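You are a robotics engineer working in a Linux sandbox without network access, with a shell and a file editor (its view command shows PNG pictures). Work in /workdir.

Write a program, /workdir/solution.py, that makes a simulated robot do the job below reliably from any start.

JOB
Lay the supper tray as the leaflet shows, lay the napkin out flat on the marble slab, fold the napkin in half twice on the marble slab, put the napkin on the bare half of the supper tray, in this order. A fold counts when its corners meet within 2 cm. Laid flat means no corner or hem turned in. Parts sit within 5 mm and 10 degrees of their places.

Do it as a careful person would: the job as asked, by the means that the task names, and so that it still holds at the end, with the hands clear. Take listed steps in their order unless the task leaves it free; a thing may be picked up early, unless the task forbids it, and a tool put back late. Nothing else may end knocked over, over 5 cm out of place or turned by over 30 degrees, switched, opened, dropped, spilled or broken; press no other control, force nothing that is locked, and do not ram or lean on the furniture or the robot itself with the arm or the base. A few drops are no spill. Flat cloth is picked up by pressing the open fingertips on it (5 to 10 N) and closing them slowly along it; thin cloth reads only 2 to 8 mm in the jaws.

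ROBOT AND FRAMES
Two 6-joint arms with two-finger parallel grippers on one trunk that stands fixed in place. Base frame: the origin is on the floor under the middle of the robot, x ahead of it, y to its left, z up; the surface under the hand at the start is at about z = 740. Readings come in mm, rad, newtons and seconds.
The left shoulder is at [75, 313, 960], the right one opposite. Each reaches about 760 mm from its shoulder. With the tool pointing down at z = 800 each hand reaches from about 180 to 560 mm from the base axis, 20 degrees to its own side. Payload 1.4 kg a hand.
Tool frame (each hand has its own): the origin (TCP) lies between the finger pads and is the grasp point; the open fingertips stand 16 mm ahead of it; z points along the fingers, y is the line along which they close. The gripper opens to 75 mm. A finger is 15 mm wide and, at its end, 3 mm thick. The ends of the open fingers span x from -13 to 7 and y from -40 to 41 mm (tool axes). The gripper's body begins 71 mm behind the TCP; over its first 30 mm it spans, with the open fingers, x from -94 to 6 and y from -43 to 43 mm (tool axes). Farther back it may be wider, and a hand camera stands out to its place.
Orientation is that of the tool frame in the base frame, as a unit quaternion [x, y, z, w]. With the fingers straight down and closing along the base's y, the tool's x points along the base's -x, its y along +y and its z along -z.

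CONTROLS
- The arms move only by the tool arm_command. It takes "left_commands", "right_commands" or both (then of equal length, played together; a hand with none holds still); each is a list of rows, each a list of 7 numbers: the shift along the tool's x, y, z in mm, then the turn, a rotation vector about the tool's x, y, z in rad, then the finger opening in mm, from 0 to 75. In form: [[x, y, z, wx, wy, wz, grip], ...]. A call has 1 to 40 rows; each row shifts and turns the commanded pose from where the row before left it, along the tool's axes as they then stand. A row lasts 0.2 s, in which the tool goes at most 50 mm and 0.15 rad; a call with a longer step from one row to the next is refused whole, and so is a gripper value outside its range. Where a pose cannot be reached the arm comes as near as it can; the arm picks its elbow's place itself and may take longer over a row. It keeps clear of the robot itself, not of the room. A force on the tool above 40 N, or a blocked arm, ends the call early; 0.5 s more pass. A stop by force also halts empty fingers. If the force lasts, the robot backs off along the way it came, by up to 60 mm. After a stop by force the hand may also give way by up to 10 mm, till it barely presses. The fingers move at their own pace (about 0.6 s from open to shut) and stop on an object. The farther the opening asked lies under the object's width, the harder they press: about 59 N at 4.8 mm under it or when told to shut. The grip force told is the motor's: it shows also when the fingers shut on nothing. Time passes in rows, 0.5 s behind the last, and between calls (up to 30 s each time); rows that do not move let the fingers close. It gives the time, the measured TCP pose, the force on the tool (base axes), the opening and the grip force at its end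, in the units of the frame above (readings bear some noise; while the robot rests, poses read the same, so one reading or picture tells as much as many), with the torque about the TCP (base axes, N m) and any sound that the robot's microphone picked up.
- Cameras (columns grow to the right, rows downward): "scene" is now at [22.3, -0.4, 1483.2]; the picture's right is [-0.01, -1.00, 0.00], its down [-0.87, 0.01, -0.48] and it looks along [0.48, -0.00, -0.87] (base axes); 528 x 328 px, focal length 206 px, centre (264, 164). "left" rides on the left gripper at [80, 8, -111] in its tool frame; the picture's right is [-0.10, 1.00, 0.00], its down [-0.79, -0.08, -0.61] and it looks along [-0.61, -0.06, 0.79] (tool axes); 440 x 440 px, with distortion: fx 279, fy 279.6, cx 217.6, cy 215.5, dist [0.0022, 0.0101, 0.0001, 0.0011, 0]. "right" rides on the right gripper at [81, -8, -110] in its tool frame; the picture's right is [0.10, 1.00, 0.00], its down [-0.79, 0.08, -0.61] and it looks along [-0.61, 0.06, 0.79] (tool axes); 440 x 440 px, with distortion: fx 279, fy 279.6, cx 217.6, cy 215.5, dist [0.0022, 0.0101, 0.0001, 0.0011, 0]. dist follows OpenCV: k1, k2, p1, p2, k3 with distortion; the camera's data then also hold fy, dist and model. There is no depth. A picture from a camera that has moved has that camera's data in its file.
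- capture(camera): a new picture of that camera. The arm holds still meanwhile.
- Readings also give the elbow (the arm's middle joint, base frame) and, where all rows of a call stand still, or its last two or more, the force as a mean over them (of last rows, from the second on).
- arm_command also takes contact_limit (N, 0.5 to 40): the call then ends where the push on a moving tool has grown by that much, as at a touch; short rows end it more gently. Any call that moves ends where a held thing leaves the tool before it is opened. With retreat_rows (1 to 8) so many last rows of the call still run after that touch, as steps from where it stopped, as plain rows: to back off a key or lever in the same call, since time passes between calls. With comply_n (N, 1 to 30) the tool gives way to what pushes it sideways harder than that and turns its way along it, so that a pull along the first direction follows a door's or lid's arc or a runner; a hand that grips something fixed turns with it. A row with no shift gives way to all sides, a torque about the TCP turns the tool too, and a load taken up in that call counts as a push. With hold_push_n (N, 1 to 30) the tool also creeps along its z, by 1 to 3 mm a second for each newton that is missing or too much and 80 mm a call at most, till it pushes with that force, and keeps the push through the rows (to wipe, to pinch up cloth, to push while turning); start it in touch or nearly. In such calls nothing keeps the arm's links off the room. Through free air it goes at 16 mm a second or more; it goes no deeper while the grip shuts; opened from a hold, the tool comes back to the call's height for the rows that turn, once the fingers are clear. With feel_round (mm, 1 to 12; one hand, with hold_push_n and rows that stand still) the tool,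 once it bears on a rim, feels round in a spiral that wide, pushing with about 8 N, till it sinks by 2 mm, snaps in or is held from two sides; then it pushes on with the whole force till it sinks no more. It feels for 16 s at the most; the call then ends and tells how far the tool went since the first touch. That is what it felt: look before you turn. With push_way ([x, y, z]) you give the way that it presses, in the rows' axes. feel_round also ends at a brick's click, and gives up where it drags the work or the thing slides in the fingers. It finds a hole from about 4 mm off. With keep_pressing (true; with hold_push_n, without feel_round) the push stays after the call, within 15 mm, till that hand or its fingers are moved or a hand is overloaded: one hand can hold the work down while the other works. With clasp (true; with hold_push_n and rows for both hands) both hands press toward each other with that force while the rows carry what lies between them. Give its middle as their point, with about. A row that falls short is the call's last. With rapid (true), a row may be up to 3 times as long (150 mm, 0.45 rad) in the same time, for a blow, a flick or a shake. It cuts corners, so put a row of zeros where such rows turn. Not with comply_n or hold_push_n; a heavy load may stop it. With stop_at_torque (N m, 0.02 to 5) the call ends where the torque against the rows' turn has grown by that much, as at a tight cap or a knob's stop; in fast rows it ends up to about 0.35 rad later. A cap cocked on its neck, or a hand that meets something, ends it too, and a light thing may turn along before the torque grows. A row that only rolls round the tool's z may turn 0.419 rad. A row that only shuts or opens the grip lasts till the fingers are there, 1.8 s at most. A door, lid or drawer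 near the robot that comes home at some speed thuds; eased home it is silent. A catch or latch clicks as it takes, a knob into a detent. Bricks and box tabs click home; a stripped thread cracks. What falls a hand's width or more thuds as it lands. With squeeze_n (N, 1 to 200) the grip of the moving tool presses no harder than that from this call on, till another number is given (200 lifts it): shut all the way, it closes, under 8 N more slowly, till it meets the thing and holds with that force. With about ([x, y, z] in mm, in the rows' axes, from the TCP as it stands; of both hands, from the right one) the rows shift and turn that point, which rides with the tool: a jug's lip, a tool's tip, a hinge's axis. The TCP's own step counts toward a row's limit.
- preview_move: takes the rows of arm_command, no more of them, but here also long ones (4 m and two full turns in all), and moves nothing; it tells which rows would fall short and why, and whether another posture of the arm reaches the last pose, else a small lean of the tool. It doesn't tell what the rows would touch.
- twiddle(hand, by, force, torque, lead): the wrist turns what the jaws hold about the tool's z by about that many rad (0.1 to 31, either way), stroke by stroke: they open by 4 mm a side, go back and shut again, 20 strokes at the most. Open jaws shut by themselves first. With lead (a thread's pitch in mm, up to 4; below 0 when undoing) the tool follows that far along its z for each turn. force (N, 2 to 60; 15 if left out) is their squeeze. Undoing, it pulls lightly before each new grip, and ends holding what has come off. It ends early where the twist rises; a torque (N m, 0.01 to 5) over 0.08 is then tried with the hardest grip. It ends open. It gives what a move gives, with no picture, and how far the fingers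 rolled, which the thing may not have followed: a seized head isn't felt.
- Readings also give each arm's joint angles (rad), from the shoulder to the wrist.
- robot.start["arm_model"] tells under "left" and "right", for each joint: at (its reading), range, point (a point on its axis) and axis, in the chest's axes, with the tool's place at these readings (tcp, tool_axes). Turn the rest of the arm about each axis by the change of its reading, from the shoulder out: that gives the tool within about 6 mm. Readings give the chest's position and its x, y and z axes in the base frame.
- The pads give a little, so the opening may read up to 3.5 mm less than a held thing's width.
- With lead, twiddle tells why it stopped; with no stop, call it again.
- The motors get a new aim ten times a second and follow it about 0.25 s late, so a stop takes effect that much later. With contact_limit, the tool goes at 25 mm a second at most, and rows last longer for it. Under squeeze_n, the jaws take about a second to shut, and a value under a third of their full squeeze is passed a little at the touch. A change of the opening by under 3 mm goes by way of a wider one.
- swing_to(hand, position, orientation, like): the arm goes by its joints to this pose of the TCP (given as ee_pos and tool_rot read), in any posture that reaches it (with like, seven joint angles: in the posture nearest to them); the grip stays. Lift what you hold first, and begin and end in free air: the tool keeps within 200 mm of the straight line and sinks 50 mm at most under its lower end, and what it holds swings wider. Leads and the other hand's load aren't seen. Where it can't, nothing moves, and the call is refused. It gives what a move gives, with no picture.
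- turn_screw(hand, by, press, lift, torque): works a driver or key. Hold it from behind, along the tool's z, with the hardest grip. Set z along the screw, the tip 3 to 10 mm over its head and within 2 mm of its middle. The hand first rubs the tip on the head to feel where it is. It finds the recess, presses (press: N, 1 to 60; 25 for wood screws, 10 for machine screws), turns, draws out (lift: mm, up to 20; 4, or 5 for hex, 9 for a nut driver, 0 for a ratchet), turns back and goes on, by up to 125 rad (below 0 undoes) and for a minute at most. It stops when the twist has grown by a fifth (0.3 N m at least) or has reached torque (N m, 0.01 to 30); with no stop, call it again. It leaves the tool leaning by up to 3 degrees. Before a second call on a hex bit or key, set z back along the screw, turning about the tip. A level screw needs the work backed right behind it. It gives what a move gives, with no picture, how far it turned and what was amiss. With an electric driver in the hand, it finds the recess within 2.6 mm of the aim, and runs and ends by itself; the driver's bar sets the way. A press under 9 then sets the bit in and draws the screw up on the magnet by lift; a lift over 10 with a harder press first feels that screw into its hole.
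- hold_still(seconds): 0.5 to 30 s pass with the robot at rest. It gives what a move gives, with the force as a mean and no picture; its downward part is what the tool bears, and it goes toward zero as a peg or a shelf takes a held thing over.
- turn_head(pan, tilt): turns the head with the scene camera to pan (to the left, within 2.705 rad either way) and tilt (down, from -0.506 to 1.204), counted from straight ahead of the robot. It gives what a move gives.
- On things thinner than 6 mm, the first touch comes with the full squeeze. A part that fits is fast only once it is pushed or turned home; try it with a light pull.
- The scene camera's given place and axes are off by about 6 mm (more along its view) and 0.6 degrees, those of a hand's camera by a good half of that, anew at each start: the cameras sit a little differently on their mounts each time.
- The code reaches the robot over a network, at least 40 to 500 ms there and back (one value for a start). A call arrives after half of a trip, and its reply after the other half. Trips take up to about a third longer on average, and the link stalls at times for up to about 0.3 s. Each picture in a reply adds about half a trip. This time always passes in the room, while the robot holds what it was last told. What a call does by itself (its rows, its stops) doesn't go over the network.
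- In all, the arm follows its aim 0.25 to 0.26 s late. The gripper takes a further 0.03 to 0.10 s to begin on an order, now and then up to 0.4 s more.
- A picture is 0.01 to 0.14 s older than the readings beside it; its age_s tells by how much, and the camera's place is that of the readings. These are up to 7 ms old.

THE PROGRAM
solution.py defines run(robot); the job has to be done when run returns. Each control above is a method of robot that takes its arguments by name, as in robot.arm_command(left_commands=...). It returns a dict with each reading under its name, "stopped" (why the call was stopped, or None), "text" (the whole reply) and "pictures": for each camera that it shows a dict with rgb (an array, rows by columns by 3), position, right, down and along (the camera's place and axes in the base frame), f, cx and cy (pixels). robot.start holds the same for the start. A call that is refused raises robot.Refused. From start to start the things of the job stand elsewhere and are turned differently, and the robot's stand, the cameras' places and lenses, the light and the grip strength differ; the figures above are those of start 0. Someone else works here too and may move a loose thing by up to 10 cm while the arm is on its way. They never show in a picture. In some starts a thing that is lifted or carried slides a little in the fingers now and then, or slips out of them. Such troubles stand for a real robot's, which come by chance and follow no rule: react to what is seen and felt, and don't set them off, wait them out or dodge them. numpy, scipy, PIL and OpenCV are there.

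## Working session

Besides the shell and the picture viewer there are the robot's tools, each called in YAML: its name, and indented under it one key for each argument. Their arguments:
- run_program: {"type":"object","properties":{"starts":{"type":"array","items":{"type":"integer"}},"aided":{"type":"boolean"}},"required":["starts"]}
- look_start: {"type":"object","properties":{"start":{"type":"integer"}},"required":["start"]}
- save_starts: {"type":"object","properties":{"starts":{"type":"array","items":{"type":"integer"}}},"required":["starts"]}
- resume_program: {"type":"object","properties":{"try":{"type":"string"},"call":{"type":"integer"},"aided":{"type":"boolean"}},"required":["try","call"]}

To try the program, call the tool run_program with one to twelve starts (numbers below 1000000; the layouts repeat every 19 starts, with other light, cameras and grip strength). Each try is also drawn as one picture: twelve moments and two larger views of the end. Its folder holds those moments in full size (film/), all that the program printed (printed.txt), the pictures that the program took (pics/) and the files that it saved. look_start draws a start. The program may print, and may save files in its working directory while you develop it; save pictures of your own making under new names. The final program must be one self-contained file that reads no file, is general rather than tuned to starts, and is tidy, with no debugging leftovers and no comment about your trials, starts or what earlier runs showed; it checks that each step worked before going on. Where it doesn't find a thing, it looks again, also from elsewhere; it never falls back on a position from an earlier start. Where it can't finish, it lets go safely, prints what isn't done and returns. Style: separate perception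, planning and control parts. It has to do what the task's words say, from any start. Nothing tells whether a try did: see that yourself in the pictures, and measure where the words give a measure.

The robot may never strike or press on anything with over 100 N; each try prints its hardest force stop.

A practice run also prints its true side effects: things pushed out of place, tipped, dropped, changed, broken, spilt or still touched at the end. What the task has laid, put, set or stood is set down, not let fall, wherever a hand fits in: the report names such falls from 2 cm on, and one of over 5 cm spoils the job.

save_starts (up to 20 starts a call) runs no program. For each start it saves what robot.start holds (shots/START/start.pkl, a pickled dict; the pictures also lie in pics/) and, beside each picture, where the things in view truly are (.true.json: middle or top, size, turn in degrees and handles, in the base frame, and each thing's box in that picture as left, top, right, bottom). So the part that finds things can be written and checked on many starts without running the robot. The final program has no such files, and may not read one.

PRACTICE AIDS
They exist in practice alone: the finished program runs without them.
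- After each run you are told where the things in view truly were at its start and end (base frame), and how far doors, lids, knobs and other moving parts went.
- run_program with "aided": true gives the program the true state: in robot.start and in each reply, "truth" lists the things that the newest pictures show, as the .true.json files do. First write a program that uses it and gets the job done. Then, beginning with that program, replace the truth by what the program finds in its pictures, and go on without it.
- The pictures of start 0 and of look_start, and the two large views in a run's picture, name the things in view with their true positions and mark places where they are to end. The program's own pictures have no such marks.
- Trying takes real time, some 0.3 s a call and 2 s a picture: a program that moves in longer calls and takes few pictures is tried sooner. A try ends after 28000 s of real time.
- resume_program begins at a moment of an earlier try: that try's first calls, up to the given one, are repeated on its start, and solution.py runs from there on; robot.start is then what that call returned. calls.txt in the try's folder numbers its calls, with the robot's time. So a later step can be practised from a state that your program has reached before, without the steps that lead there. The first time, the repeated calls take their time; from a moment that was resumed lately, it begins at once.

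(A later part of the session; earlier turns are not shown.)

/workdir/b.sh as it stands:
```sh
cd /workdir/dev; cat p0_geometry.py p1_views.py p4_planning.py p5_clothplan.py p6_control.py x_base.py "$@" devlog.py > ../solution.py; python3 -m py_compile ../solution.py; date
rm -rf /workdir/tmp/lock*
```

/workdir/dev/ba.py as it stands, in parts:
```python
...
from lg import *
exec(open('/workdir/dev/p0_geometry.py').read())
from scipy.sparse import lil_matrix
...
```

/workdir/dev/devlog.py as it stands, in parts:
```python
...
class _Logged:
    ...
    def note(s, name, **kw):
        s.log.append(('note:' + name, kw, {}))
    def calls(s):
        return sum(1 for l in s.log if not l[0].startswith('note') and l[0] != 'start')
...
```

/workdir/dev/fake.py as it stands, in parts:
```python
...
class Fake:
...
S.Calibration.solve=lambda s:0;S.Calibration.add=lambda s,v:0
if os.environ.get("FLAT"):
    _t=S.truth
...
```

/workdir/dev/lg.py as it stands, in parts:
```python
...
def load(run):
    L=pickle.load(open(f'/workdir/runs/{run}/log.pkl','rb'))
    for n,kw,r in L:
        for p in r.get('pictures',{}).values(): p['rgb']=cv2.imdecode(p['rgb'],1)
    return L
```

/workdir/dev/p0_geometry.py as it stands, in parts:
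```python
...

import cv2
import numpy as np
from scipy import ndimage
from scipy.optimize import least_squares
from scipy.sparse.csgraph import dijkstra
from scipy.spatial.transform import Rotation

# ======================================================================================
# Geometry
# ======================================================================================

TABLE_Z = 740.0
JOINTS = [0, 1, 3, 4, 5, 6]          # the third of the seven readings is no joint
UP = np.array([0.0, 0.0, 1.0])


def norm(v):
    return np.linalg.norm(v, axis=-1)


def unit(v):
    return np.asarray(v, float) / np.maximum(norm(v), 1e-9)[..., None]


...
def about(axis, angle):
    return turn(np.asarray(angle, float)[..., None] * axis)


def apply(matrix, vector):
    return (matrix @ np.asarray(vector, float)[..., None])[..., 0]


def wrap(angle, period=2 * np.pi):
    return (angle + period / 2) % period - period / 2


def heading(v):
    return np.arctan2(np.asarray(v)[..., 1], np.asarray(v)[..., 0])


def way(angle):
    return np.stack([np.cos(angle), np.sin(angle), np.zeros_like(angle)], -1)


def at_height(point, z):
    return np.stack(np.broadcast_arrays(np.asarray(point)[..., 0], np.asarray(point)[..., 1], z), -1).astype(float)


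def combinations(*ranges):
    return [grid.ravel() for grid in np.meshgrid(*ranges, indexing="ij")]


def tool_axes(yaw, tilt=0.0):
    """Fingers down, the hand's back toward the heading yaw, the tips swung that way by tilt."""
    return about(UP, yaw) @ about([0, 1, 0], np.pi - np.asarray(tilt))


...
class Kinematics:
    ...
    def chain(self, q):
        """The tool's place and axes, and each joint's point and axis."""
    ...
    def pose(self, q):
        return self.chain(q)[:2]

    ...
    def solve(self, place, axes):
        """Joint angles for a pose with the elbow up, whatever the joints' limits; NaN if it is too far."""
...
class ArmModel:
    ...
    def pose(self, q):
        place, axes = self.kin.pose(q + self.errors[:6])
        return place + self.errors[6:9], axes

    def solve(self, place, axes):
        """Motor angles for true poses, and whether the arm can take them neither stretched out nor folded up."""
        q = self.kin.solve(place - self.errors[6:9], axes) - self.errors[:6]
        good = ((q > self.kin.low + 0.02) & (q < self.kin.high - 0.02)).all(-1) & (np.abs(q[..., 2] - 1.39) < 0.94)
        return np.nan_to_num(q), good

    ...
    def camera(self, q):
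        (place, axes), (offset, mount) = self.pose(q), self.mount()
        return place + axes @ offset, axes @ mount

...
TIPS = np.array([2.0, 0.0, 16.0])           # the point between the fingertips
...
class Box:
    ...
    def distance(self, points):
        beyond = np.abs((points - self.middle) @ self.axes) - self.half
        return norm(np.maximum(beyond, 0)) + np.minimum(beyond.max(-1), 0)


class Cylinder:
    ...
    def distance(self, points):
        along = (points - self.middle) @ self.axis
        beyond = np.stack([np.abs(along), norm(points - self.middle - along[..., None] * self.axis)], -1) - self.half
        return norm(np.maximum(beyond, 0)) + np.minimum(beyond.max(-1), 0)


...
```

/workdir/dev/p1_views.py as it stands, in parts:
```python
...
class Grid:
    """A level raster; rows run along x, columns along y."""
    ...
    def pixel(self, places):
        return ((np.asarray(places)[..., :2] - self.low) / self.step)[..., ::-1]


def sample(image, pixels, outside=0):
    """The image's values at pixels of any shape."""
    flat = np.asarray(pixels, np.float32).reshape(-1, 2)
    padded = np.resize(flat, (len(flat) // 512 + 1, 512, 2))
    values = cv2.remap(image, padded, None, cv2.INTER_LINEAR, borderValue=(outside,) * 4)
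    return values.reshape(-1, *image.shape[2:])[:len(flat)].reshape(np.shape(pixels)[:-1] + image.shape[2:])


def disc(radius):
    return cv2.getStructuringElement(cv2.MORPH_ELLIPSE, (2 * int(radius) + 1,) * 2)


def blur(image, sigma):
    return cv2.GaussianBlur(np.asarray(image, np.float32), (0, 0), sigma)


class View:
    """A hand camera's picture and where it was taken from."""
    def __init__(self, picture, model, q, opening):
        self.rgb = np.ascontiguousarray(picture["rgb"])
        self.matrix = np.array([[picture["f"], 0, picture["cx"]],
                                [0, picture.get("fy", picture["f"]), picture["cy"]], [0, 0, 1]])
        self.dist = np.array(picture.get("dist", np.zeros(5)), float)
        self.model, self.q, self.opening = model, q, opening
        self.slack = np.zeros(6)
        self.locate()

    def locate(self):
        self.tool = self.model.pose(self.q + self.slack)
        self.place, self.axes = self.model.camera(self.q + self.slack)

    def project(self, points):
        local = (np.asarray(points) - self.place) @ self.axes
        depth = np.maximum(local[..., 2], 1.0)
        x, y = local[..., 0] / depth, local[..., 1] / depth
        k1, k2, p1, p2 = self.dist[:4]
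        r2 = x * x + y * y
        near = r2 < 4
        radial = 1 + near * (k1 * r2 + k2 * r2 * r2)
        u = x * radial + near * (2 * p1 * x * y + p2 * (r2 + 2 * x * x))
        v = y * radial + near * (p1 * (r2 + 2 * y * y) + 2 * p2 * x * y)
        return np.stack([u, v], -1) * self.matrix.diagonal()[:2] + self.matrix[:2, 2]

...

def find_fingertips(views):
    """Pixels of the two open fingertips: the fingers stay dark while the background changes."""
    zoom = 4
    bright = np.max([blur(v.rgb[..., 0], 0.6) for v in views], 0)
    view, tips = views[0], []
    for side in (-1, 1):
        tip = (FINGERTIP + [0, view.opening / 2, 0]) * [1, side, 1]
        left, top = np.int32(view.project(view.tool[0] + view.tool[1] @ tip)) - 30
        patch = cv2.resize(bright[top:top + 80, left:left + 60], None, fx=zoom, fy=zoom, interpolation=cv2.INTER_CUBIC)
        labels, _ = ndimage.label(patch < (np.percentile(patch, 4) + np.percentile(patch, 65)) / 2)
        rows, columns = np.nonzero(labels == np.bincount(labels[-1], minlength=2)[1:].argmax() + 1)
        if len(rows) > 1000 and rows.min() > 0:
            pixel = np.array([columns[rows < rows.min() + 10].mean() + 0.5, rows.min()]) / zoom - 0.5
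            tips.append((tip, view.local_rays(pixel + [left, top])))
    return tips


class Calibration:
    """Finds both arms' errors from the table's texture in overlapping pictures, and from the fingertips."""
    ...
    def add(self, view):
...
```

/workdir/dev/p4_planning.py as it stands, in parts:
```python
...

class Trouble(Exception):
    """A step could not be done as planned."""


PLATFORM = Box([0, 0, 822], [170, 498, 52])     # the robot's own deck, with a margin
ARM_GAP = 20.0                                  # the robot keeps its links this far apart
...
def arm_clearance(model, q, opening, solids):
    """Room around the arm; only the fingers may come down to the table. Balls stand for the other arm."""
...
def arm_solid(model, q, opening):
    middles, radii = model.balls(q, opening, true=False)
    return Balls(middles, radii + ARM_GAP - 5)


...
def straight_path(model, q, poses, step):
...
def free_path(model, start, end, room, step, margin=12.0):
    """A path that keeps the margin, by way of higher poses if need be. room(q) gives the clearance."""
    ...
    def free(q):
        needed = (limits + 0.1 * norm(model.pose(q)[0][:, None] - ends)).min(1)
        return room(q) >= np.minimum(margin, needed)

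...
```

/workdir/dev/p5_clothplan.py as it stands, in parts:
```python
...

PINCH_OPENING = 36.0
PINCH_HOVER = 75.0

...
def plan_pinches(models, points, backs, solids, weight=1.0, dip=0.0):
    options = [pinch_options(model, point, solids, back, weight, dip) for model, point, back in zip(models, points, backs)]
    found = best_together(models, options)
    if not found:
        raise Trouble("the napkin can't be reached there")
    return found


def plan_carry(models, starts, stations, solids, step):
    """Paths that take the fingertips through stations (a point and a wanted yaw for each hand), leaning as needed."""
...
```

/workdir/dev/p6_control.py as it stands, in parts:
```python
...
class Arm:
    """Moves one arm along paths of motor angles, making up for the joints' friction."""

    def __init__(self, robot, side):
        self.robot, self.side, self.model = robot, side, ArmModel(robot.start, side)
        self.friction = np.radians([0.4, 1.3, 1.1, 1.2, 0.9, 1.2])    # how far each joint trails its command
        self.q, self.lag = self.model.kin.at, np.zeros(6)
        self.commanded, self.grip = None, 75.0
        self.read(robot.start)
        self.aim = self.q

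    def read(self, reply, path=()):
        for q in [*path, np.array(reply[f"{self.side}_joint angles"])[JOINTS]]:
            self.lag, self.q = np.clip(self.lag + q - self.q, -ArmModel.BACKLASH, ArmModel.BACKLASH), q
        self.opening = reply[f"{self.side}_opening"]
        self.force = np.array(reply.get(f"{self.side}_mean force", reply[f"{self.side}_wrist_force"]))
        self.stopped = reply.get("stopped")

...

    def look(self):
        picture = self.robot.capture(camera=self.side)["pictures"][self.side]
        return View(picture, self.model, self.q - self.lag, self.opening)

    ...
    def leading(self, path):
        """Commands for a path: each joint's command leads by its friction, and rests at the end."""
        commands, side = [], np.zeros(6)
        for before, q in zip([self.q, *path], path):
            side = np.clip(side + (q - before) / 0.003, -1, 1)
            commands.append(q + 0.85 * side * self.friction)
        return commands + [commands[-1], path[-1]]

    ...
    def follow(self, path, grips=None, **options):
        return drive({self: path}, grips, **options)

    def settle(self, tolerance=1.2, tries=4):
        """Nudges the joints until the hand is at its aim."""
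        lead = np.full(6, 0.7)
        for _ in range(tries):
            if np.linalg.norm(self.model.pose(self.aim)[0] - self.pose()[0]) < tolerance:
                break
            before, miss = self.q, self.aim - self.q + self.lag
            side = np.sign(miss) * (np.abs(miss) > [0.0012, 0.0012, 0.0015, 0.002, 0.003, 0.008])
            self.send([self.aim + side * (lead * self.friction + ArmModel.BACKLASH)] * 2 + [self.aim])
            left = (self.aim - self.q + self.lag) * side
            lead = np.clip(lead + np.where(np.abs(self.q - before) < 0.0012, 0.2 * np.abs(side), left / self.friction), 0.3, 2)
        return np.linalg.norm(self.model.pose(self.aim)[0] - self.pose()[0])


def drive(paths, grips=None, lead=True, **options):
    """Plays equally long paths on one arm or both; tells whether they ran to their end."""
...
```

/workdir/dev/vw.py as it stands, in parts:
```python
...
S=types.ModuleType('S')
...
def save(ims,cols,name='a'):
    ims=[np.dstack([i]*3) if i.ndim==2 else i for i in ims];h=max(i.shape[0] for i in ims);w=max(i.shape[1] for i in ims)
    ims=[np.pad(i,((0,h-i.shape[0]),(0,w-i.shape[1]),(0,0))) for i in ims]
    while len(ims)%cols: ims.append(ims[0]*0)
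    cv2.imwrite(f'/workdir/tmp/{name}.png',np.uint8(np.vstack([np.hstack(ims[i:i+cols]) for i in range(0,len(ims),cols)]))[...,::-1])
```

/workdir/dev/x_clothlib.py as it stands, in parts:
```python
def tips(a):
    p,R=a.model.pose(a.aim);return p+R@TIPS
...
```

```bash
cd /workdir; sed -i 's/(np.abs(q\[..., 2\] - 1.39) < 0.94)/(np.abs(q[..., 2] - 1.55) < 1.1)/' dev/p0_geometry.py
cat > dev/p3_napkin.py <<'E'


# ======================================================================================
# Perception: the napkin
# ======================================================================================

NAPKIN_SIDE = 288.0
RED_CHECK = 0.58        # the redness above which a pixel belongs to one of the napkin's dark checks


class Napkin:
    """The napkin's outline from above, and its four outermost corners, anticlockwise from the near right one."""

    def __init__(self, views, middle, reach=260, z=TABLE_Z + 3):
        grid = Grid(middle - reach, middle + reach)
        red, self.seen = mosaic(views, grid.points(z), lambda view: view.redness)
        cloth = cv2.morphologyEx(np.uint8(red > RED_CHECK), cv2.MORPH_CLOSE, disc(15))
        outlines = cv2.findContours(cv2.dilate(cloth, disc(2)), cv2.RETR_EXTERNAL, cv2.CHAIN_APPROX_NONE)[0]
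        outline = max(outlines, key=cv2.contourArea, default=None)
        if outline is None or cv2.contourArea(outline) < 5000:
            raise Trouble("the napkin is not in view")
        self.grid, self.area = grid, cv2.contourArea(outline)
        self.outline = at_height(grid.place(outline[:, 0]), TABLE_Z)
        self.hull = at_height(grid.place(cv2.convexHull(outline)[:, 0]), TABLE_Z)
        self.corners = widest_four(self.hull)
        self.middle = self.corners.mean(0)

    def edge(self, start, end, low, high):
        """A point and the direction of the outline between low and high mm along the way from start to end."""
        ahead = unit(end - start)
        inward = np.cross(UP, ahead) * np.sign(np.cross(ahead, self.middle - start)[2])
        along, across = (self.outline - start) @ ahead, (self.outline - start) @ inward
        stops = np.linspace(low, high, 24)
        depth = np.array([across[np.abs(along - stop) < 4].min(initial=99) for stop in stops])
        slope = np.median((depth[12:] - depth[:12]) / (stops[12] - stops[0]))
        return start + np.median(depth - slope * stops) * inward, unit(ahead + slope * inward)

    def frame(self):
        """Where the corners would be if the four sides ran straight on."""
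        sides = zip(self.corners, np.roll(self.corners, -1, 0))
        lines = [self.edge(a, b, 0.08 * norm(b - a), 0.92 * norm(b - a)) for a, b in sides]
        return np.array([crossing(*lines[k - 1], *lines[k]) for k in range(4)])

    def hem_point(self, corner, toward, distance):
        """The point of the edge at that distance from a corner, and the way inward there."""
        start, end, other = self.corners[[corner, toward, (2 * corner - toward) % 4]]
        point, ahead = self.edge(start, end, max(distance - 25, 4), distance + 35)
        meeting = crossing(point, ahead, *self.edge(start, other, 4, 40))
        inward = np.cross(UP, ahead) * np.sign(np.cross(end - start, self.middle - start)[2])
        return point + (distance + np.clip((meeting - point) @ ahead, -6, 6)) * ahead, inward

    def dents(self):
        """How far the outline stays from each corner of the frame, and how far it strays from each side."""
        frame = self.frame()
        rim = np.linspace(frame, np.roll(frame, -1, 0), 25)
        gaps = norm(rim[:, :, None] - self.outline).min(-1)
        return gaps[0], gaps[3:-3].max(0)

    def sides(self):
        frame = self.frame()
        return norm(np.roll(frame, -1, 0) - frame)


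def crossing(first, first_way, second, second_way):
    sine = np.cross(first_way, second_way)[2]
    return first + first_way * np.cross(second - first, second_way)[2] / (sine if abs(sine) > 0.05 else np.inf)


def widest_four(hull):
    """The four points of a convex outline that span the largest area."""
    height = np.cross((hull[None] - hull[:, None])[:, :, None], (hull[None] - hull[:, None])[:, None])[..., 2]
    a, c = np.unravel_index((height.max(2) - height.min(2)).argmax(), height.shape[:2])
    corners = hull[[a, height[a, c].argmin(), c, height[a, c].argmax()]]
    return np.roll(corners, -corners.sum(1).argmin(), 0)
E
python3 - <<'E'
p='/workdir/dev/p1_views.py';s=open(p).read()
s=s.replace('''        self.slack = np.zeros(6)
        self.locate()
''','''        self.slack = np.zeros(6)
        self.locate()
        self.logs = np.log(blur(self.rgb, 0.7) + 6)
        self.redness = self.logs @ np.float32([1, -2, 1])   # hardly changed by the light's warmth
''')
s=s.replace('''    def project(self, points):
        local = (np.asarray(points) - self.place) @ self.axes
''','''    def project(self, points):
        return self.pixels((np.asarray(points) - self.place) @ self.axes)

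    def pixels(self, local):
''')
s=s.replace('''def find_fingertips(''','''def mosaic(views, points, layer):
    """A layer's values at the points, each from the view that sees it best, and which points are seen at all."""
    values, best = 0.0, np.zeros(points.shape[:-1])
    for view in views:
        pixels, rays = view.project(points), view.place - points
        merit = (sample(np.float32(view.free(8)), pixels) > 0.99) * rays[..., 2] ** 2 / norm(rays) ** 3
        more = sample(layer(view), pixels)
        values = np.where((merit > best).reshape(best.shape + (1,) * (more.ndim - best.ndim)), more, values)
        best = np.maximum(best, merit)
    return values, best > 0


def find_fingertips(''')
open(p,'w').write(s)
p='/workdir/dev/p4_planning.py';s=open(p).read()
s=s.replace('''class Trouble(Exception):
    """A step could not be done as planned."""


''','')
s+='''

def plan_view(example, now, points, unseen, distance, room):
    """Motor angles, best first, from which the camera sees many of the unseen points steeply, and what each sees."""
    model, middle = example.model, points[unseen].mean(0)
    yaw, tilt, aside, far, row = combinations(np.radians(np.arange(0, 360, 20.0)), np.radians(np.arange(-30, 46, 15.0)),
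                                              [-0.4, 0, 0.4], distance * np.array([0.85, 1, 1.2]), [-0.45, -0.25])
    offset, mount = model.mount()
    axes = about(way(yaw), aside) @ tool_axes(yaw, tilt)
    rays = apply(axes @ mount, unit(np.c_[0 * row, row, 1 + 0 * row]))
    q, good = model.solve(middle - far[:, None] * rays - axes @ offset, axes)
    q, far = q[good], far[good]
    place, axes = model.camera(q)
    rays = points - place[:, None]
    steep = -rays[..., 2] / norm(rays)
    frame = np.pad(example.free(14)[14:-14, 14:-14], 14)
    sees = (sample(frame, example.pixels(rays @ axes)) > 0) & (steep > 0.55)
    merit = (sees * steep)[:, unseen].mean(1) + 0.2 * (sees * steep).mean(1)
    order = np.argsort(0.07 * np.abs(q - now).max(1) + 0.2 * np.abs(far / distance - 1) - merit)[:300]
    order = order[room(q[order]) > 14]
    return q[order], sees[order]
'''
open(p,'w').write(s)
p='/workdir/dev/p0_geometry.py';s=open(p).read()
s=s.replace('''def norm(v):''','''class Trouble(Exception):
    """A step could not be done as planned."""


def norm(v):''')
open(p,'w').write(s)
p='/workdir/dev/p6_control.py';s=open(p).read()
s=s.replace('''    def look(self):''','''    def tips(self):
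        """Where the fingertips are meant to be."""
        place, axes = self.model.pose(self.aim)
        return place + axes @ TIPS

    def miss(self):
        return self.pose()[0] - self.model.pose(self.aim)[0]

    def yaw(self):
        return heading(self.model.pose(self.aim)[1][:, 1]) - np.pi / 2

    def line(self, offset, step):
        place, axes = self.model.pose(self.aim)
        return straight_path(self.model, self.aim, [(place + offset, axes)], step)

    def pressing(self, q, force):
        """The command under which the fingertips, held at q, press down with that force."""
        place, axes, points, joint_axes = self.model.kin.chain(q + self.model.errors[:6])
        bend = np.cross(joint_axes, (place + axes @ TIPS - points) / 1000) @ (-force * UP) / self.STIFFNESS
        return q + bend + 0.85 * np.clip(2 * bend, -self.friction, self.friction) * [0, 1, 1, 1, 1, 0]

    def look(self):''')
s=s.replace('''friction."""

    def __init__''','''friction."""

    STIFFNESS = np.array([80.0, 80, 80, 12, 10, 10])    # N m per rad

    def __init__''')
s=s.replace("np.linalg.norm(self.model.pose(self.aim)[0] - self.pose()[0])","norm(self.miss())")
open(p,'w').write(s)
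p='/workdir/dev/p5_clothplan.py';s=open(p).read()
s=s.replace("PINCH_OPENING = 36.0","PINCH_OPENING = 40.0").replace("PINCH_HOVER = 75.0","PINCH_HOVER = 65.0")
open(p,'w').write(s)
E
cat > dev/p7_hands.py <<'E'


# ======================================================================================
# Control: both arms among the things on the table
# ======================================================================================

class Hands:
    """Both arms; they keep clear of each other and of the solids."""

    LOW_THINGS = Box([400, 0, TABLE_Z], [900, 1500, 45])    # a hand that travels stays above this

    def __init__(self, robot):
        self.robot = robot
        self.both = self.left, self.right = [Arm(robot, "left"), Arm(robot, "right")]
        self.solids = {}

    def other(self, arm):
        return self.right if arm is self.left else self.left

    def obstacles(self, arms):
        return [*self.solids.values(), *[arm_solid(a.model, a.q, a.opening) for a in self.both if a not in arms]]

    def room(self, arm, opening, alone=False):
        solids = [self.LOW_THINGS, *self.obstacles(self.both if alone else [arm])]
        return lambda q: arm_clearance(arm.model, q, opening, solids)

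    def travel(self, arm, q, grip=None, step=40, make_way=True):
        """Goes to motor angles through free air; the other arm makes way if it must."""
        opening = max(arm.opening, grip or 0)
        for _ in range(3):
            try:
                path = free_path(arm.model, arm.aim, q, self.room(arm, opening), step)
            except Trouble:
                if not make_way:
                    raise
                self.park(self.other(arm))
                path = free_path(arm.model, arm.aim, q, self.room(arm, opening), step)
            if arm.follow(path, grip):
                return
            if arm.stopped:
                break
        raise Trouble("an arm was stopped on its way")

    def polar(self, arm, bearing, radius, z, roll=0, tilt=0):
        """Motor angles for a pose given from the arm's own base, in degrees."""
        bearing, roll, tilt = np.radians([bearing, roll, tilt])
        q, _ = arm.model.solve(at_height(arm.model.kin.base + radius * way(bearing), z), tool_axes(bearing + roll, tilt))
        return np.clip(q, arm.model.kin.low, arm.model.kin.high)

    def park(self, arm):
        q = self.polar(arm, 45 if arm is self.left else -15, 280, 975)
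        if np.abs(q - arm.aim).max() > 0.02:
            self.travel(arm, q, make_way=False)

    def look_at(self, arm, points, distance, grip=None, most=3):
        """Pictures that together show the points."""
        unseen, views = np.ones(len(points), bool), []
        opening = arm.opening if grip is None else grip
        example = View(self.robot.start["pictures"][arm.side], arm.model, arm.q, opening)
        while unseen.any() and len(views) < most:
            q, sees = plan_view(example, arm.aim, points, unseen, distance, self.room(arm, opening, alone=True))
            if not len(q) or not sees[0, unseen].any():
                break
            self.travel(arm, q[0], grip)
            views.append(arm.look())
            unseen &= ~sees[0]
        if not views:
            raise Trouble("a place can't be looked at")
        return views

    def shift(self, arms, offset, step):
        if not drive({arm: arm.line(offset, step) for arm in arms}):
            raise Trouble("a hand was stopped")

    def carry(self, arms, stations, step):
        """Takes the fingertips through stations: a point and a yaw for each hand."""
        paths = plan_carry([a.model for a in arms], [a.aim for a in arms], stations, self.obstacles(arms), step)
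        if not drive(dict(zip(arms, paths))):
            raise Trouble("the napkin slipped, or a hand was stopped")

    def glide(self, arms, offsets, step):
        self.carry(arms, [[(arm.tips() + offset, arm.yaw()) for arm in arms] for offset in offsets], step)

    def pinch(self, arms, plan, slides, opening=PINCH_OPENING, force=8.0):
        """Presses the open fingertips down and shuts them while the hands slide; tells which hands hold cloth."""
        self.travel(arms[0], plan[0][0], opening)
        if len(arms) == 2:
            try:
                self.travel(arms[1], plan[1][0], opening, make_way=False)
            except Trouble:
                self.travel(arms[1], plan[1][0], opening)
                self.travel(arms[0], plan[0][0], opening, make_way=False)
        self.shift(arms, (14 - PINCH_HOVER) * UP, 20)
        commands = {}
        for arm, (_, touch), slide in zip(arms, plan, slides):
            arm.settle(1.5, 2)
            place, axes = arm.model.pose(touch)
            end, good = arm.model.solve(place + slide, axes)
            down = arm.leading(np.linspace(arm.aim, touch, 4)[1:])[:-2]
            along = [arm.pressing(q, force) for q in np.linspace(touch, end if good else touch, 11)]
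            commands[arm] = down + [(down[-1] + along[0]) / 2] + along[:1] * 2 + along + along[-1:] * 3 + [end if good else touch]
        drive(commands, np.r_[[opening] * 6, np.linspace(opening, 0, 11)], lead=False)
        self.shift(arms, 12 * UP, 6)
        return [arm.opening > 0.4 for arm in arms]

    def let_go(self, arms, ahead, gap=12.0):
        """Opens a little and sweeps the held hem forward, so that it falls flat and isn't turned in."""
        for arm in arms:
            arm.settle(2.0, 2)
        drive({arm: [arm.aim] for arm in arms}, gap, lead=False)
        self.glide(arms, [10 * ahead + 4 * UP, 30 * ahead + 6 * UP, 30 * ahead + 35 * UP, 15 * ahead + 65 * UP], 8)
E
cat > dev/p9_cloth.py <<'E'


# ======================================================================================
# The job: the napkin
# ======================================================================================

STUB = 23.0             # this much of a pinched hem stands between the fingers
CORNER_INSET = 12.0


class NapkinWork:
    def __init__(self, hands, table):
        self.hands, self.table = hands, table
        self.middle = at_height([np.clip(405, table.slab[0] - 40, table.slab[0] + 25), table.slab[1] - 32], TABLE_Z)

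    def look(self):
        hands, square = self.hands, np.array(combinations(*[np.linspace(-165, 165, 7)] * 2, [0])).T
        hands.park(hands.right)
        self.views = hands.look_at(hands.left, self.middle + square, 370, 0)
        self.napkin = Napkin(self.views, self.table.slab)
        return self.napkin

    def plan_hems(self, arms, hems, dip=0.5):
        points = [point + (PINCH_OPENING / 2 - 10) * inward for point, inward in hems]
        backs = [heading(inward) + np.pi / 2 for _, inward in hems]
        return plan_pinches([a.model for a in arms], points, backs, self.hands.obstacles(self.hands.both), 3, dip / PINCH_OPENING)

    def take_hems(self, arms, hems, dip=0.5, slide=13, force=8):
        held = self.hands.pinch(arms, self.plan_hems(arms, hems, dip), [slide * inward for _, inward in hems], force=force)
        if not all(held):
            raise Trouble("the fingers closed on nothing")

    def draw_out(self):
        """Pulls the crumpled napkin by its far left part, so that two corners lie apart and within reach."""
        hands, arms, napkin = self.hands, [self.hands.left], self.napkin
        point = napkin.corners[2] + 30 * unit(napkin.middle - napkin.corners[2])
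        plan = plan_pinches([arms[0].model], [point], [heading(point - napkin.middle) + np.pi / 2], hands.obstacles(hands.both))
        if not all(hands.pinch(arms, plan, [0 * UP], 50)):
            raise Trouble("the fingers closed on nothing")
        pull = self.middle + [85, 150, 0] - point
        hands.glide(arms, [0.1 * pull + 20 * UP, 0.95 * pull + 20 * UP, pull], 15)
        drive({arms[0]: [arms[0].aim] * 3}, [12, 24, 36], lead=False)
        hands.glide(arms, [30 * UP, 80 * UP], 20)

    def spread(self, first, second):
        """Lifts the napkin by two corners, first in the left hand, lets it hang taut and lays it down toward the robot."""
        hands, arms, napkin, middle = self.hands, self.hands.both, self.napkin, self.middle
        self.take_hems(arms, [napkin.hem_point(first, second, CORNER_INSET), napkin.hem_point(second, first, CORNER_INSET)])
        between, centre = arms[0].tips() - arms[1].tips(), (arms[0].tips() + arms[1].tips()) / 2
        angle, half = wrap(heading(between) - np.pi / 2), norm(between) / 2
        yaws = [arm.yaw() - angle for arm in arms]

        def station(point, turned=0.0):
            return [(point + side * half * way(turned + np.pi / 2), yaw + turned) for side, yaw in zip((1, -1), yaws)]

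        above, hang = at_height(centre + 70 * unit(napkin.middle - centre), 880), middle + [80, 0, 300]
        hands.carry(arms, [station(above, angle), station(at_height((above + middle) / 2, 980), 0.6 * angle),
                           station(middle + [20, 0, 290], 0.2 * angle), station(hang)], 25)
        while True:
            lag = (arms[1].miss() - arms[0].miss())[1] / 2
            if lag > 5 or half >= 130:
                break
            half = min(half + 8, 130)
            hands.carry(arms, [station(hang)], 6)
        half -= max(lag, 0) + 1
        path = [(172, 295), (170, 266), (107, 242), (22, 158), (-58, 78), (-124, 9)]
        hands.carry(arms, [station(middle + [x, 0, z]) for x, z in path], 15)
        hands.let_go(arms, way(np.pi))

    def fold(self, arms, takes, path, landing, **options):
        """Folds the napkin over; takes gives each hand's corner, the neighbour along the held edge and the inset."""
        napkin, hands = self.napkin, self.hands
        frame = napkin.frame()
        self.take_hems(arms, [napkin.hem_point(*take) for take in takes], **options)
        starts, yaws = [at_height(arm.tips(), TABLE_Z) for arm in arms], [arm.yaw() for arm in arms]
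        insets = [(start - frame[a]) @ unit(frame[b] - frame[a]) for start, (a, b, _) in zip(starts, takes)]
        self.track(arms, None)
        for part in (*path, landing):
            now, goals = self.track(arms, frame), []
            for (a, b, _), inset in zip(takes, insets):
                onto, beside = now[(2 * a - b) % 4], now[(a + 2) % 4]
                ahead = unit(onto - now[a])
                goals.append(onto + inset * unit(beside - onto) - STUB * ahead)
            if len(arms) == 2:
                slack = (norm(goals[0] - goals[1]) - norm(starts[0] - starts[1]) + 2) / 2 * unit(goals[0] - goals[1])
                goals = [goals[0] - slack, goals[1] + slack]
            hands.carry(arms, [[(start + share * (goal - start) + z * UP, yaw) for start, goal, yaw in zip(starts, goals, yaws)]
                               for share, z in part], 12)
        hands.let_go(arms, ahead)

    def move_to_tray(self, height, **options):
        hands, arms, napkin = self.hands, [self.hands.left], self.napkin
        frame = napkin.frame()
        self.take_hems(arms, [napkin.hem_point(0, 1, norm(frame[1] - frame[0]) / 2)], **options)
        start, yaw = at_height(arms[0].tips(), TABLE_Z), arms[0].yaw()
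        goal = at_height(self.table.bare + start - frame.mean(0), TABLE_Z)
        ahead = way(-np.pi / 2)
        hands.solids.pop("tray")
        self.track(arms, None)
        for part in ([start + 20 * ahead + 40 * UP, start + 60 * ahead + height * UP], [goal - 170 * ahead + height * UP],
                     [goal - (height - 10) * ahead + height * UP, goal + 20 * UP]):
            hands.carry(arms, [[(point, yaw)] for point in part], 12)
            self.track(arms, frame)
        hands.let_go(arms, ahead, 18)
E
cat > dev/x_base.py <<'E'

SURVEY={'right':[(45,300,985,0,0,75),(30,400,930,60,0,75),(60,380,985,-20,15,0),(75,380,960,-70,0,75),(55,330,930,20,-8,0),(15,280,985,40,0,75),(0,260,985,0,0,75)],
 'left':[(70,250,985,0,0,0),(60,400,985,-10,12,0),(45,400,950,-75,0,75),(30,250,985,0,0,0),(15,380,985,0,15,0),(-5,400,930,70,0,75),(-25,250,985,0,0,0),(-45,400,950,50,0,75),(-25,340,890,0,-15,75),(10,330,990,-60,0,75)]}
def P(*a):
    print(DEV.calls(),*a,file=open('out.txt','a'))
def survey(H):
    cal=Calibration([a.model for a in H.both])
    H.travel(H.left,H.polar(H.left,*SURVEY['left'][0][:5]),0)
    for a in H.both[::-1]:
        W=[]
        for ps in SURVEY[a.side]:
            H.travel(a,H.polar(a,*ps[:5]),ps[5]); W.append(a.look()); cal.add(W[-1])
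        cal.tips[a.side]=find_fingertips([w for w in W if w.opening>70])
    P('cal',cal.solve(),len(cal.pairs))
    DEV.note('models',**{a.side:dict(errors=a.model.errors) for a in H.both})
def begin(robot,resume=None):
    truth()
    if robot.start['time_s']<1:
        H=Hands(robot);survey(H);return H
    import pickle
    now=robot.start;Lg=pickle.load(open(f'/workdir/runs/{resume}/log.pkl','rb'));robot.start=Lg[0][2];H=Hands(robot)
    for a in H.both:
        a.read(now);a.aim=a.q;a.grip=a.opening if a.opening>4 else 0.
        a.model.errors=[kw for n,kw,r in Lg if n=='note:models'][-1][a.side]['errors']
    for l in Lg[:40]: TR.update({t['name']:t for t in l[2].get('truth') or [] if t['name'] not in TR})
    return H
TR={}
def truth():
    TR.update({t['name']:t for t in DEV.truth or []});return TR
def ticket():
    import os
    for n in range(99):
        try: os.mkdir(f'/workdir/tmp/lock{n}');return n
        except FileExistsError: pass
def cors(): return np.array(truth()['napkin']['own_corners'])
def plog(*t): P(*t,cors().ravel().astype(int)-[0,0,740]*4,truth()['napkin']['lies_open'],truth()['napkin']['top_z'])
def after(cls,name,f):
    old=getattr(cls,name)
    def new(s,*a,**k):
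        r=old(s,*a,**k);f(s,r,*a);return r
    setattr(cls,name,new)
E
cat > dev/x_cloth.py <<'E'

after(Hands,'pinch',lambda s,r,arms,*a:plog('pinch',[(x.opening,int(np.degrees(x.yaw())),int(np.degrees(np.arcsin(-x.pose()[1][2,0])))) for x in arms],np.array([x.tips()[:2] for x in arms]).ravel().astype(int)))
after(Hands,'let_go',lambda s,r,*a:plog('letgo'))
def looked(s,r):
    DEV.note('napkin',count=len(s.views),slab=s.table.slab);plog('LOOK',round(r.area/288**2,2),r.sides().round(),np.round(r.dents()).ravel())
after(NapkinWork,'look',looked)
def track(s,arms,frame):
    if frame is None: s.c0=cors();return
    C=cors();plog('track',np.array([a.tips()+a.miss()-[0,0,740] for a in arms]).ravel().astype(int))
    for a in arms: a.look()
    if len(arms)==2:
        o=np.argsort(s.c0[:,0])[2:];A,B=s.c0[o],C[o];Rz=about(UP,wrap(heading(B[1]-B[0])-heading(A[1]-A[0])))
        return at_height((frame-A.mean(0))@Rz.T+B.mean(0),740)
    o=np.argsort(s.c0[:,1])[2:];return at_height(frame+(C-s.c0)[o].mean(0),740)
NapkinWork.track=track
class Tb: pass
def run(robot):
    n=ticket();H=begin(robot);T=Tb();tray=np.array(truth()['supper tray']['centre']);T.slab=at_height(tray+[15,330,0],740);T.bare=tray+[-64,0,0];P('variant',n)
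    H.solids=dict(tray=Box(tray,[170,115,12]),things=Box(tray+[125,0,30],[35,105,48]),leaflet=Box(T.slab+[310,0,130],[5,330,150],about([0,1,0],.47)))
    W=NapkinWork(H,T);W.look();W.draw_out();W.look();W.spread(3,0);N=W.look()
    for k in range(2):
        if N.sides().min()>272 and np.max(N.dents())<11: break
        W.spread(1,0);N=W.look()
    top=(130,118,140)[n%3]
    path=[[(.12,35),(.3,85*top/130)],[(.5,top)],[(.65,112*top/130)],[(.8,78)],[(.9,45)]]
    W.fold(H.both,[(3,0,12),(0,3,12)],path,[(.96,22),(1,9)]);W.look()
    W.fold([H.left],[(1,0,(14,40,66,40)[n%4])],path,[(.96,26),(1,13)],dip=1);W.look()
    W.move_to_tray((50,50,160)[n//2%3],dip=1.5,force=10)
    W.middle=at_height(T.bare,748);W.table.slab=W.middle;W.look()
E
sed -i 's/^cd \/workdir\/dev; cat p0.*x_base.py/cd \/workdir\/dev; cat p[0-9]*.py x_base.py/' b.sh; sh b.sh x_cloth.py
cat > tmp/t.py <<'E'
import sys;sys.path.insert(0,'/workdir/dev')
from vw import *
out=[]
for run in ('017_start17','017_start13','017_start32'):
    V=views(run);slab=S.at_height(np.array(V[max(V)].truth['supper tray']['centre'])+[15,330,0],740)
    for vs in [[v for i,v in V.items() if i<42]]+[[v] for i,v in V.items() if i>42][:2]:
        N=S.Napkin(vs,slab);g=N.grid;im=np.uint8(S.mosaic(vs,g.points(743),lambda v:v.rgb)[0]).copy()
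        cv2.polylines(im,[np.int32(g.pixel(N.outline))],1,(0,255,0));cv2.polylines(im,[np.int32(g.pixel(N.frame()))],1,(0,0,255))
        for a,b in((3,0),(0,3)):
            p,w=N.hem_point(a,b,12);cv2.line(im,*[tuple(np.int32(g.pixel(p+k*w))) for k in(-10,30)],(255,255,0),2)
        out.append(top(im)[60:-60,70:-70]);print(N.area/288**2,N.sides(),N.dents())
save(out,3)
E
python3 tmp/t.py
```

```text
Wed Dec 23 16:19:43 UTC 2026
0.2978515625 [217.18  64.67 206.22 198.44] (array([47.28,  2.06,  2.38, 16.9 ]), array([22.24,  3.57, 14.92, 33.38]))
0.29135923032407407 [229.98  30.61 220.18 189.33] (array([ 6.8 ,  2.04,  3.68, 21.97]), array([18.57,  2.09,  8.42, 13.78]))
0.7347547743055556 [132.52 349.83 322.56 281.6 ] (array([ 2.2 ,  1.26, 75.77,  6.53]), array([ 2.23, 37.86, 38.47,  1.91]))
0.29717640817901236 [195.11  82.04 212.6  168.85] (array([22.02,  0.65,  0.53, 18.57]), array([14.68,  9.96, 20.83, 11.65]))
0.37639250578703703 [211.62 115.31 211.79 241.44] (array([42.87,  5.07,  0.42, 17.32]), array([17.69,  7.28, 11.75, 25.22]))
0.6505774980709876 [ 98.38 334.83 314.67 246.38] (array([11.88,  0.46, 52.69,  2.61]), array([ 2.55, 29.06, 19.15,  4.62]))
0.27779586226851855 [189.51  71.22 213.74 169.86] (array([20.89,  1.32,  1.54, 20.26]), array([14.44,  9.72, 20.43, 11.03]))
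0.36587938850308643 [286.49  51.82 210.3  274.23] (array([65.37,  1.17,  2.52, 17.24]), array([30.42,  6.89,  4.99, 40.62]))
0.6280623070987654 [137.48 298.15 298.5  244.15] (array([15.99,  0.57, 47.99,  1.48]), array([ 2.65, 30.19, 20.08,  5.02]))
```

View /workdir/tmp/a.png

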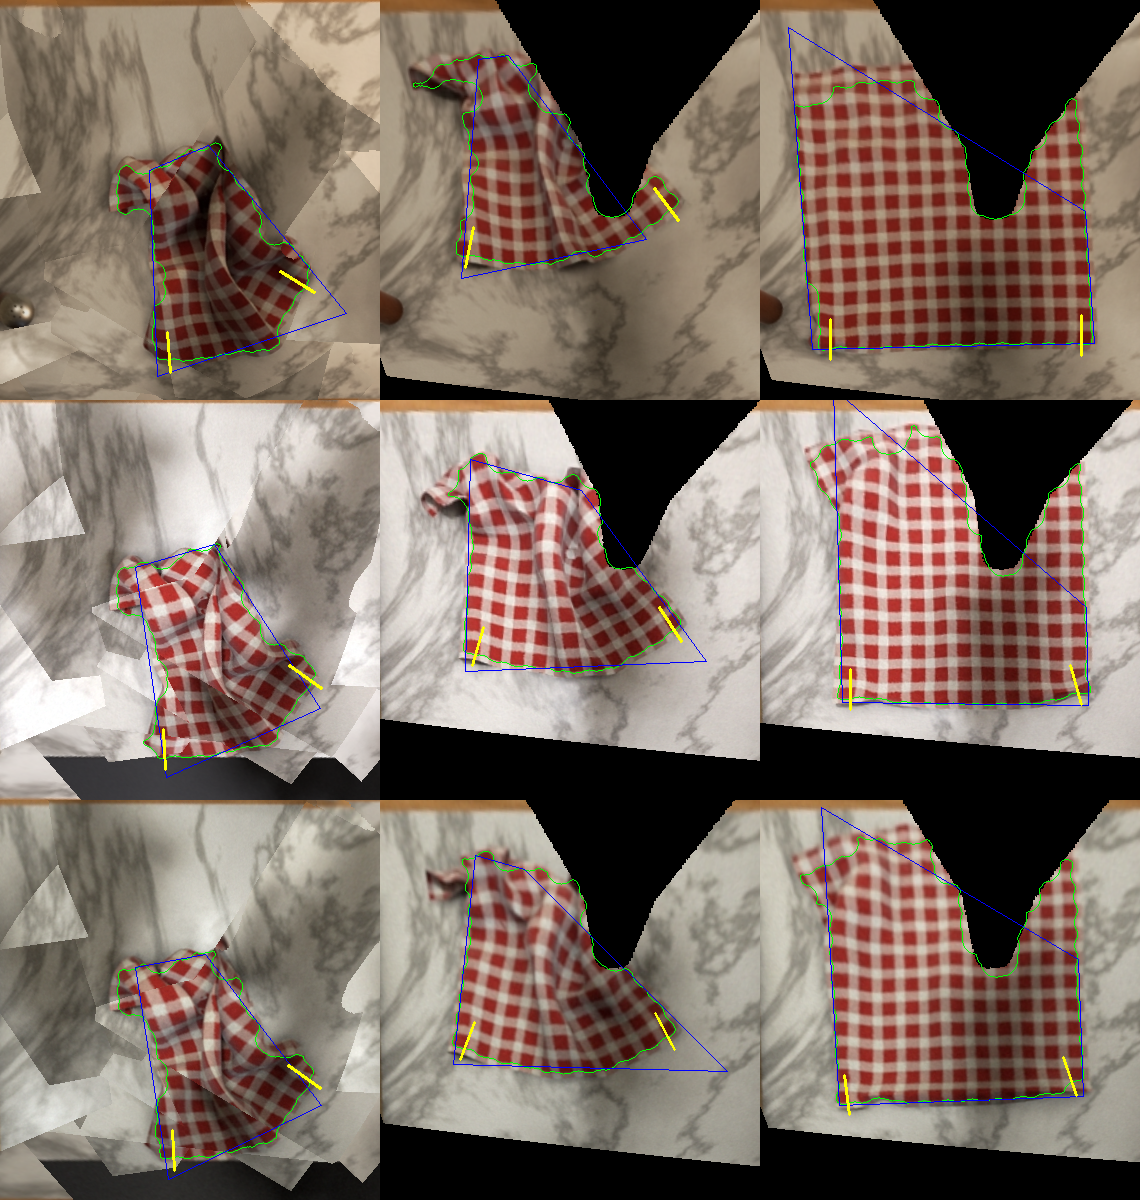

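```bash
cd /workdir; python3 - <<'E'
p='dev/p3_napkin.py';s=open(p).read()
s=s.replace('''RED_CHECK = 0.58        # the redness above which a pixel belongs to one of the napkin's dark checks
''','')
s=s.replace('''    def __init__(self, views, middle, reach=260, z=TABLE_Z + 3):
        grid = Grid(middle - reach, middle + reach)
        red, self.seen = mosaic(views, grid.points(z), lambda view: view.redness)
        cloth = cv2.morphologyEx(np.uint8(red > RED_CHECK), cv2.MORPH_CLOSE, disc(15))
        outlines = cv2.findContours(cv2.dilate(cloth, disc(2)),''','''    def __init__(self, views, middle, tray):
        grid = Grid(middle - 260, middle + 260)
        points = grid.points(middle[2] + 3)
        red, self.seen = mosaic(views, points, lambda view: view.redness)
        plain = np.median(red[self.seen & (np.abs(red) < 0.15)])
        checks = self.seen & (red - plain > np.where(tray.distance(points) < 14, 0.6, 0.27))
        checks = cv2.morphologyEx(np.uint8(checks), cv2.MORPH_OPEN, disc(1))
        cloth = cv2.morphologyEx(checks, cv2.MORPH_CLOSE, disc(12))
        outlines = cv2.findContours(cv2.dilate(cloth, disc(1)),''')
open(p,'w').write(s)
p='dev/p9_cloth.py';s=open(p).read()
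s=s.replace("Napkin(self.views, self.table.slab)","Napkin(self.views, self.table.slab, self.table.tray)")
open(p,'w').write(s)
p='dev/x_cloth.py';s=open(p).read()
s=s.replace("    W=NapkinWork","    T.tray=H.solids['tray'];W=NapkinWork")
open(p,'w').write(s)
p='dev/fake.py';s=open(p).read()
a=s.index('if os.environ.get("FLAT")')
s=s[:a]+'''import cv2
def look(s,old=S.NapkinWork.look):
    s.k=getattr(s,'k',-1)+1;m=s.middle[:2];sl=s.table.slab[:2];h=144
    sq=lambda a,b,c,d:m+np.array([[a,c],[b,c],[b,d],[a,d]])
    poly=[sl+np.array([[-68,-119],[60,-20],[35,75],[-150,40],[-150,-20],[-125,-80]]),m+np.array([[-20,-90],[120,30],[125,170],[-70,140],[-75,0]]),sq(-h,h,-h,110),sq(-h,h,-h,h),sq(0,h,-h,h),sq(0,h,0,h),sq(-72,72,-72,72)][s.k]
    def mosaic(v,pts,l):
        im=np.zeros(pts.shape[:2],'f4');cv2.fillPoly(im,[np.int32(poly-pts[0,0,:2])[:,::-1].copy()],1);return im,im>-1
    S.mosaic=mosaic;return old(s)
S.NapkinWork.look=look
os.chdir('/workdir/tmp')
for n in sys.argv[1:]:
    open('out.txt','w');S.run(Fake(int(n)));t=open('out.txt').read();print(n,[l.split('] [')[0] for l in t.split('\\n') if ' pinch [' in l],t[t.find('Traceback'):][-900:])
os.system('rm -rf /workdir/tmp/lock*')
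'''
open(p,'w').write(s)
E
sh b.sh x_cloth.py; python3 dev/fake.py 2 3 8 9 17
```

```text
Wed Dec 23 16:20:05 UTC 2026
CRASH Trouble('a straight move is out of reach')
real time 2 cpu 2
2 ['46 pinch [(1.5, -38, 0)'] ^^^^^^^^^^^^^^^^^^^^^^^^^^^^^^^^^^^^^^^^^^^^^^^^^^^^^^^^^^^^^^^^^^^^^
  File "/workdir/solution.py", line 1023, in take_hems
    held = self.hands.pinch(arms, self.plan_hems(arms, hems, dip), [slide * inward for _, inward in hems], force=force)
  File "/workdir/solution.py", line 1138, in new
    r=old(s,*a,**k);f(s,r,*a);return r
  File "/workdir/solution.py", line 986, in pinch
    self.shift(arms, 12 * UP, 6)
    ~~~~~~~~~~^^^^^^^^^^^^^^^^^^
  File "/workdir/solution.py", line 955, in shift
    if not drive({arm: arm.line(offset, step) for arm in arms}):
                       ~~~~~~~~^^^^^^^^^^^^^^
  File "/workdir/solution.py", line 794, in line
    return straight_path(self.model, self.aim, [(place + offset, axes)], step)
  File "/workdir/solution.py", line 595, in straight_path
    raise Trouble("a straight move is out of reach")
solution.Trouble: a straight move is out of reach


real time 10 cpu 13
3 ['46 pinch [(1.5, -38, 0)', '60 pinch [(1.5, 87, 0), (1.5, -269, 34)', '84 pinch [(1.5, -7, 27), (1.5, -179, 0)', '102 pinch [(1.5, -269, 0), (1.5, -269, 6)', '135 pinch [(1.5, 0, 0)', '159 pinch [(1.5, 0, 0)'] 

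CRASH Trouble('a straight move is out of reach')
real time 4 cpu 16
8 ['46 pinch [(1.5, -38, 0)', '60 pinch [(1.5, 87, -6), (1.5, -239, 6)', '80 pinch [(1.5, -7, 28), (1.5, -202, 13)'] station(at_height((above + middle) / 2, 980), 0.6 * angle),
    ~~~~~~~~~~~^^^^^^^^^^^^^^^^^^^^^^^^^^^^^^^^^^^^^^^^^^^^^^^^^^^^^^^^^^^^^^^^^^^^^^^^^^^^^^^^^^^^^^^^^^
                       station(middle + [20, 0, 290], 0.2 * angle), station(hang)], 25)
                       ^^^^^^^^^^^^^^^^^^^^^^^^^^^^^^^^^^^^^^^^^^^^^^^^^^^^^^^^^^^^^^^^
  File "/workdir/solution.py", line 960, in carry
    paths = plan_carry([a.model for a in arms], [a.aim for a in arms], stations, self.obstacles(arms), step)
  File "/workdir/solution.py", line 746, in plan_carry
    lines = [np.array([path[-1], *straight_path(model, path[-1], [model.pose(end)], step)])
                                  ~~~~~~~~~~~~~^^^^^^^^^^^^^^^^^^^^^^^^^^^^^^^^^^^^^^^^^^
  File "/workdir/solution.py", line 595, in straight_path
    raise Trouble("a straight move is out of reach")
solution.Trouble: a straight move is out of reach


real time 11 cpu 27
9 ['46 pinch [(1.5, -38, 0)', '60 pinch [(1.5, 87, 0), (1.5, -254, 34)', '82 pinch [(1.5, 0, 35), (1.5, -179, -13)', '102 pinch [(1.5, -269, -6), (1.5, -269, 0)', '135 pinch [(1.5, 0, 6)', '159 pinch [(1.5, 0, 0)'] 

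real time 11 cpu 37
17 ['46 pinch [(1.5, -38, 0)', '60 pinch [(1.5, 87, -6), (1.5, -239, 6)', '80 pinch [(1.5, 0, 35), (1.5, -194, 6)', '97 pinch [(1.5, -89, 0), (1.5, -269, 6)', '130 pinch [(1.5, 0, 21)', '154 pinch [(1.5, 0, 0)'] 
```

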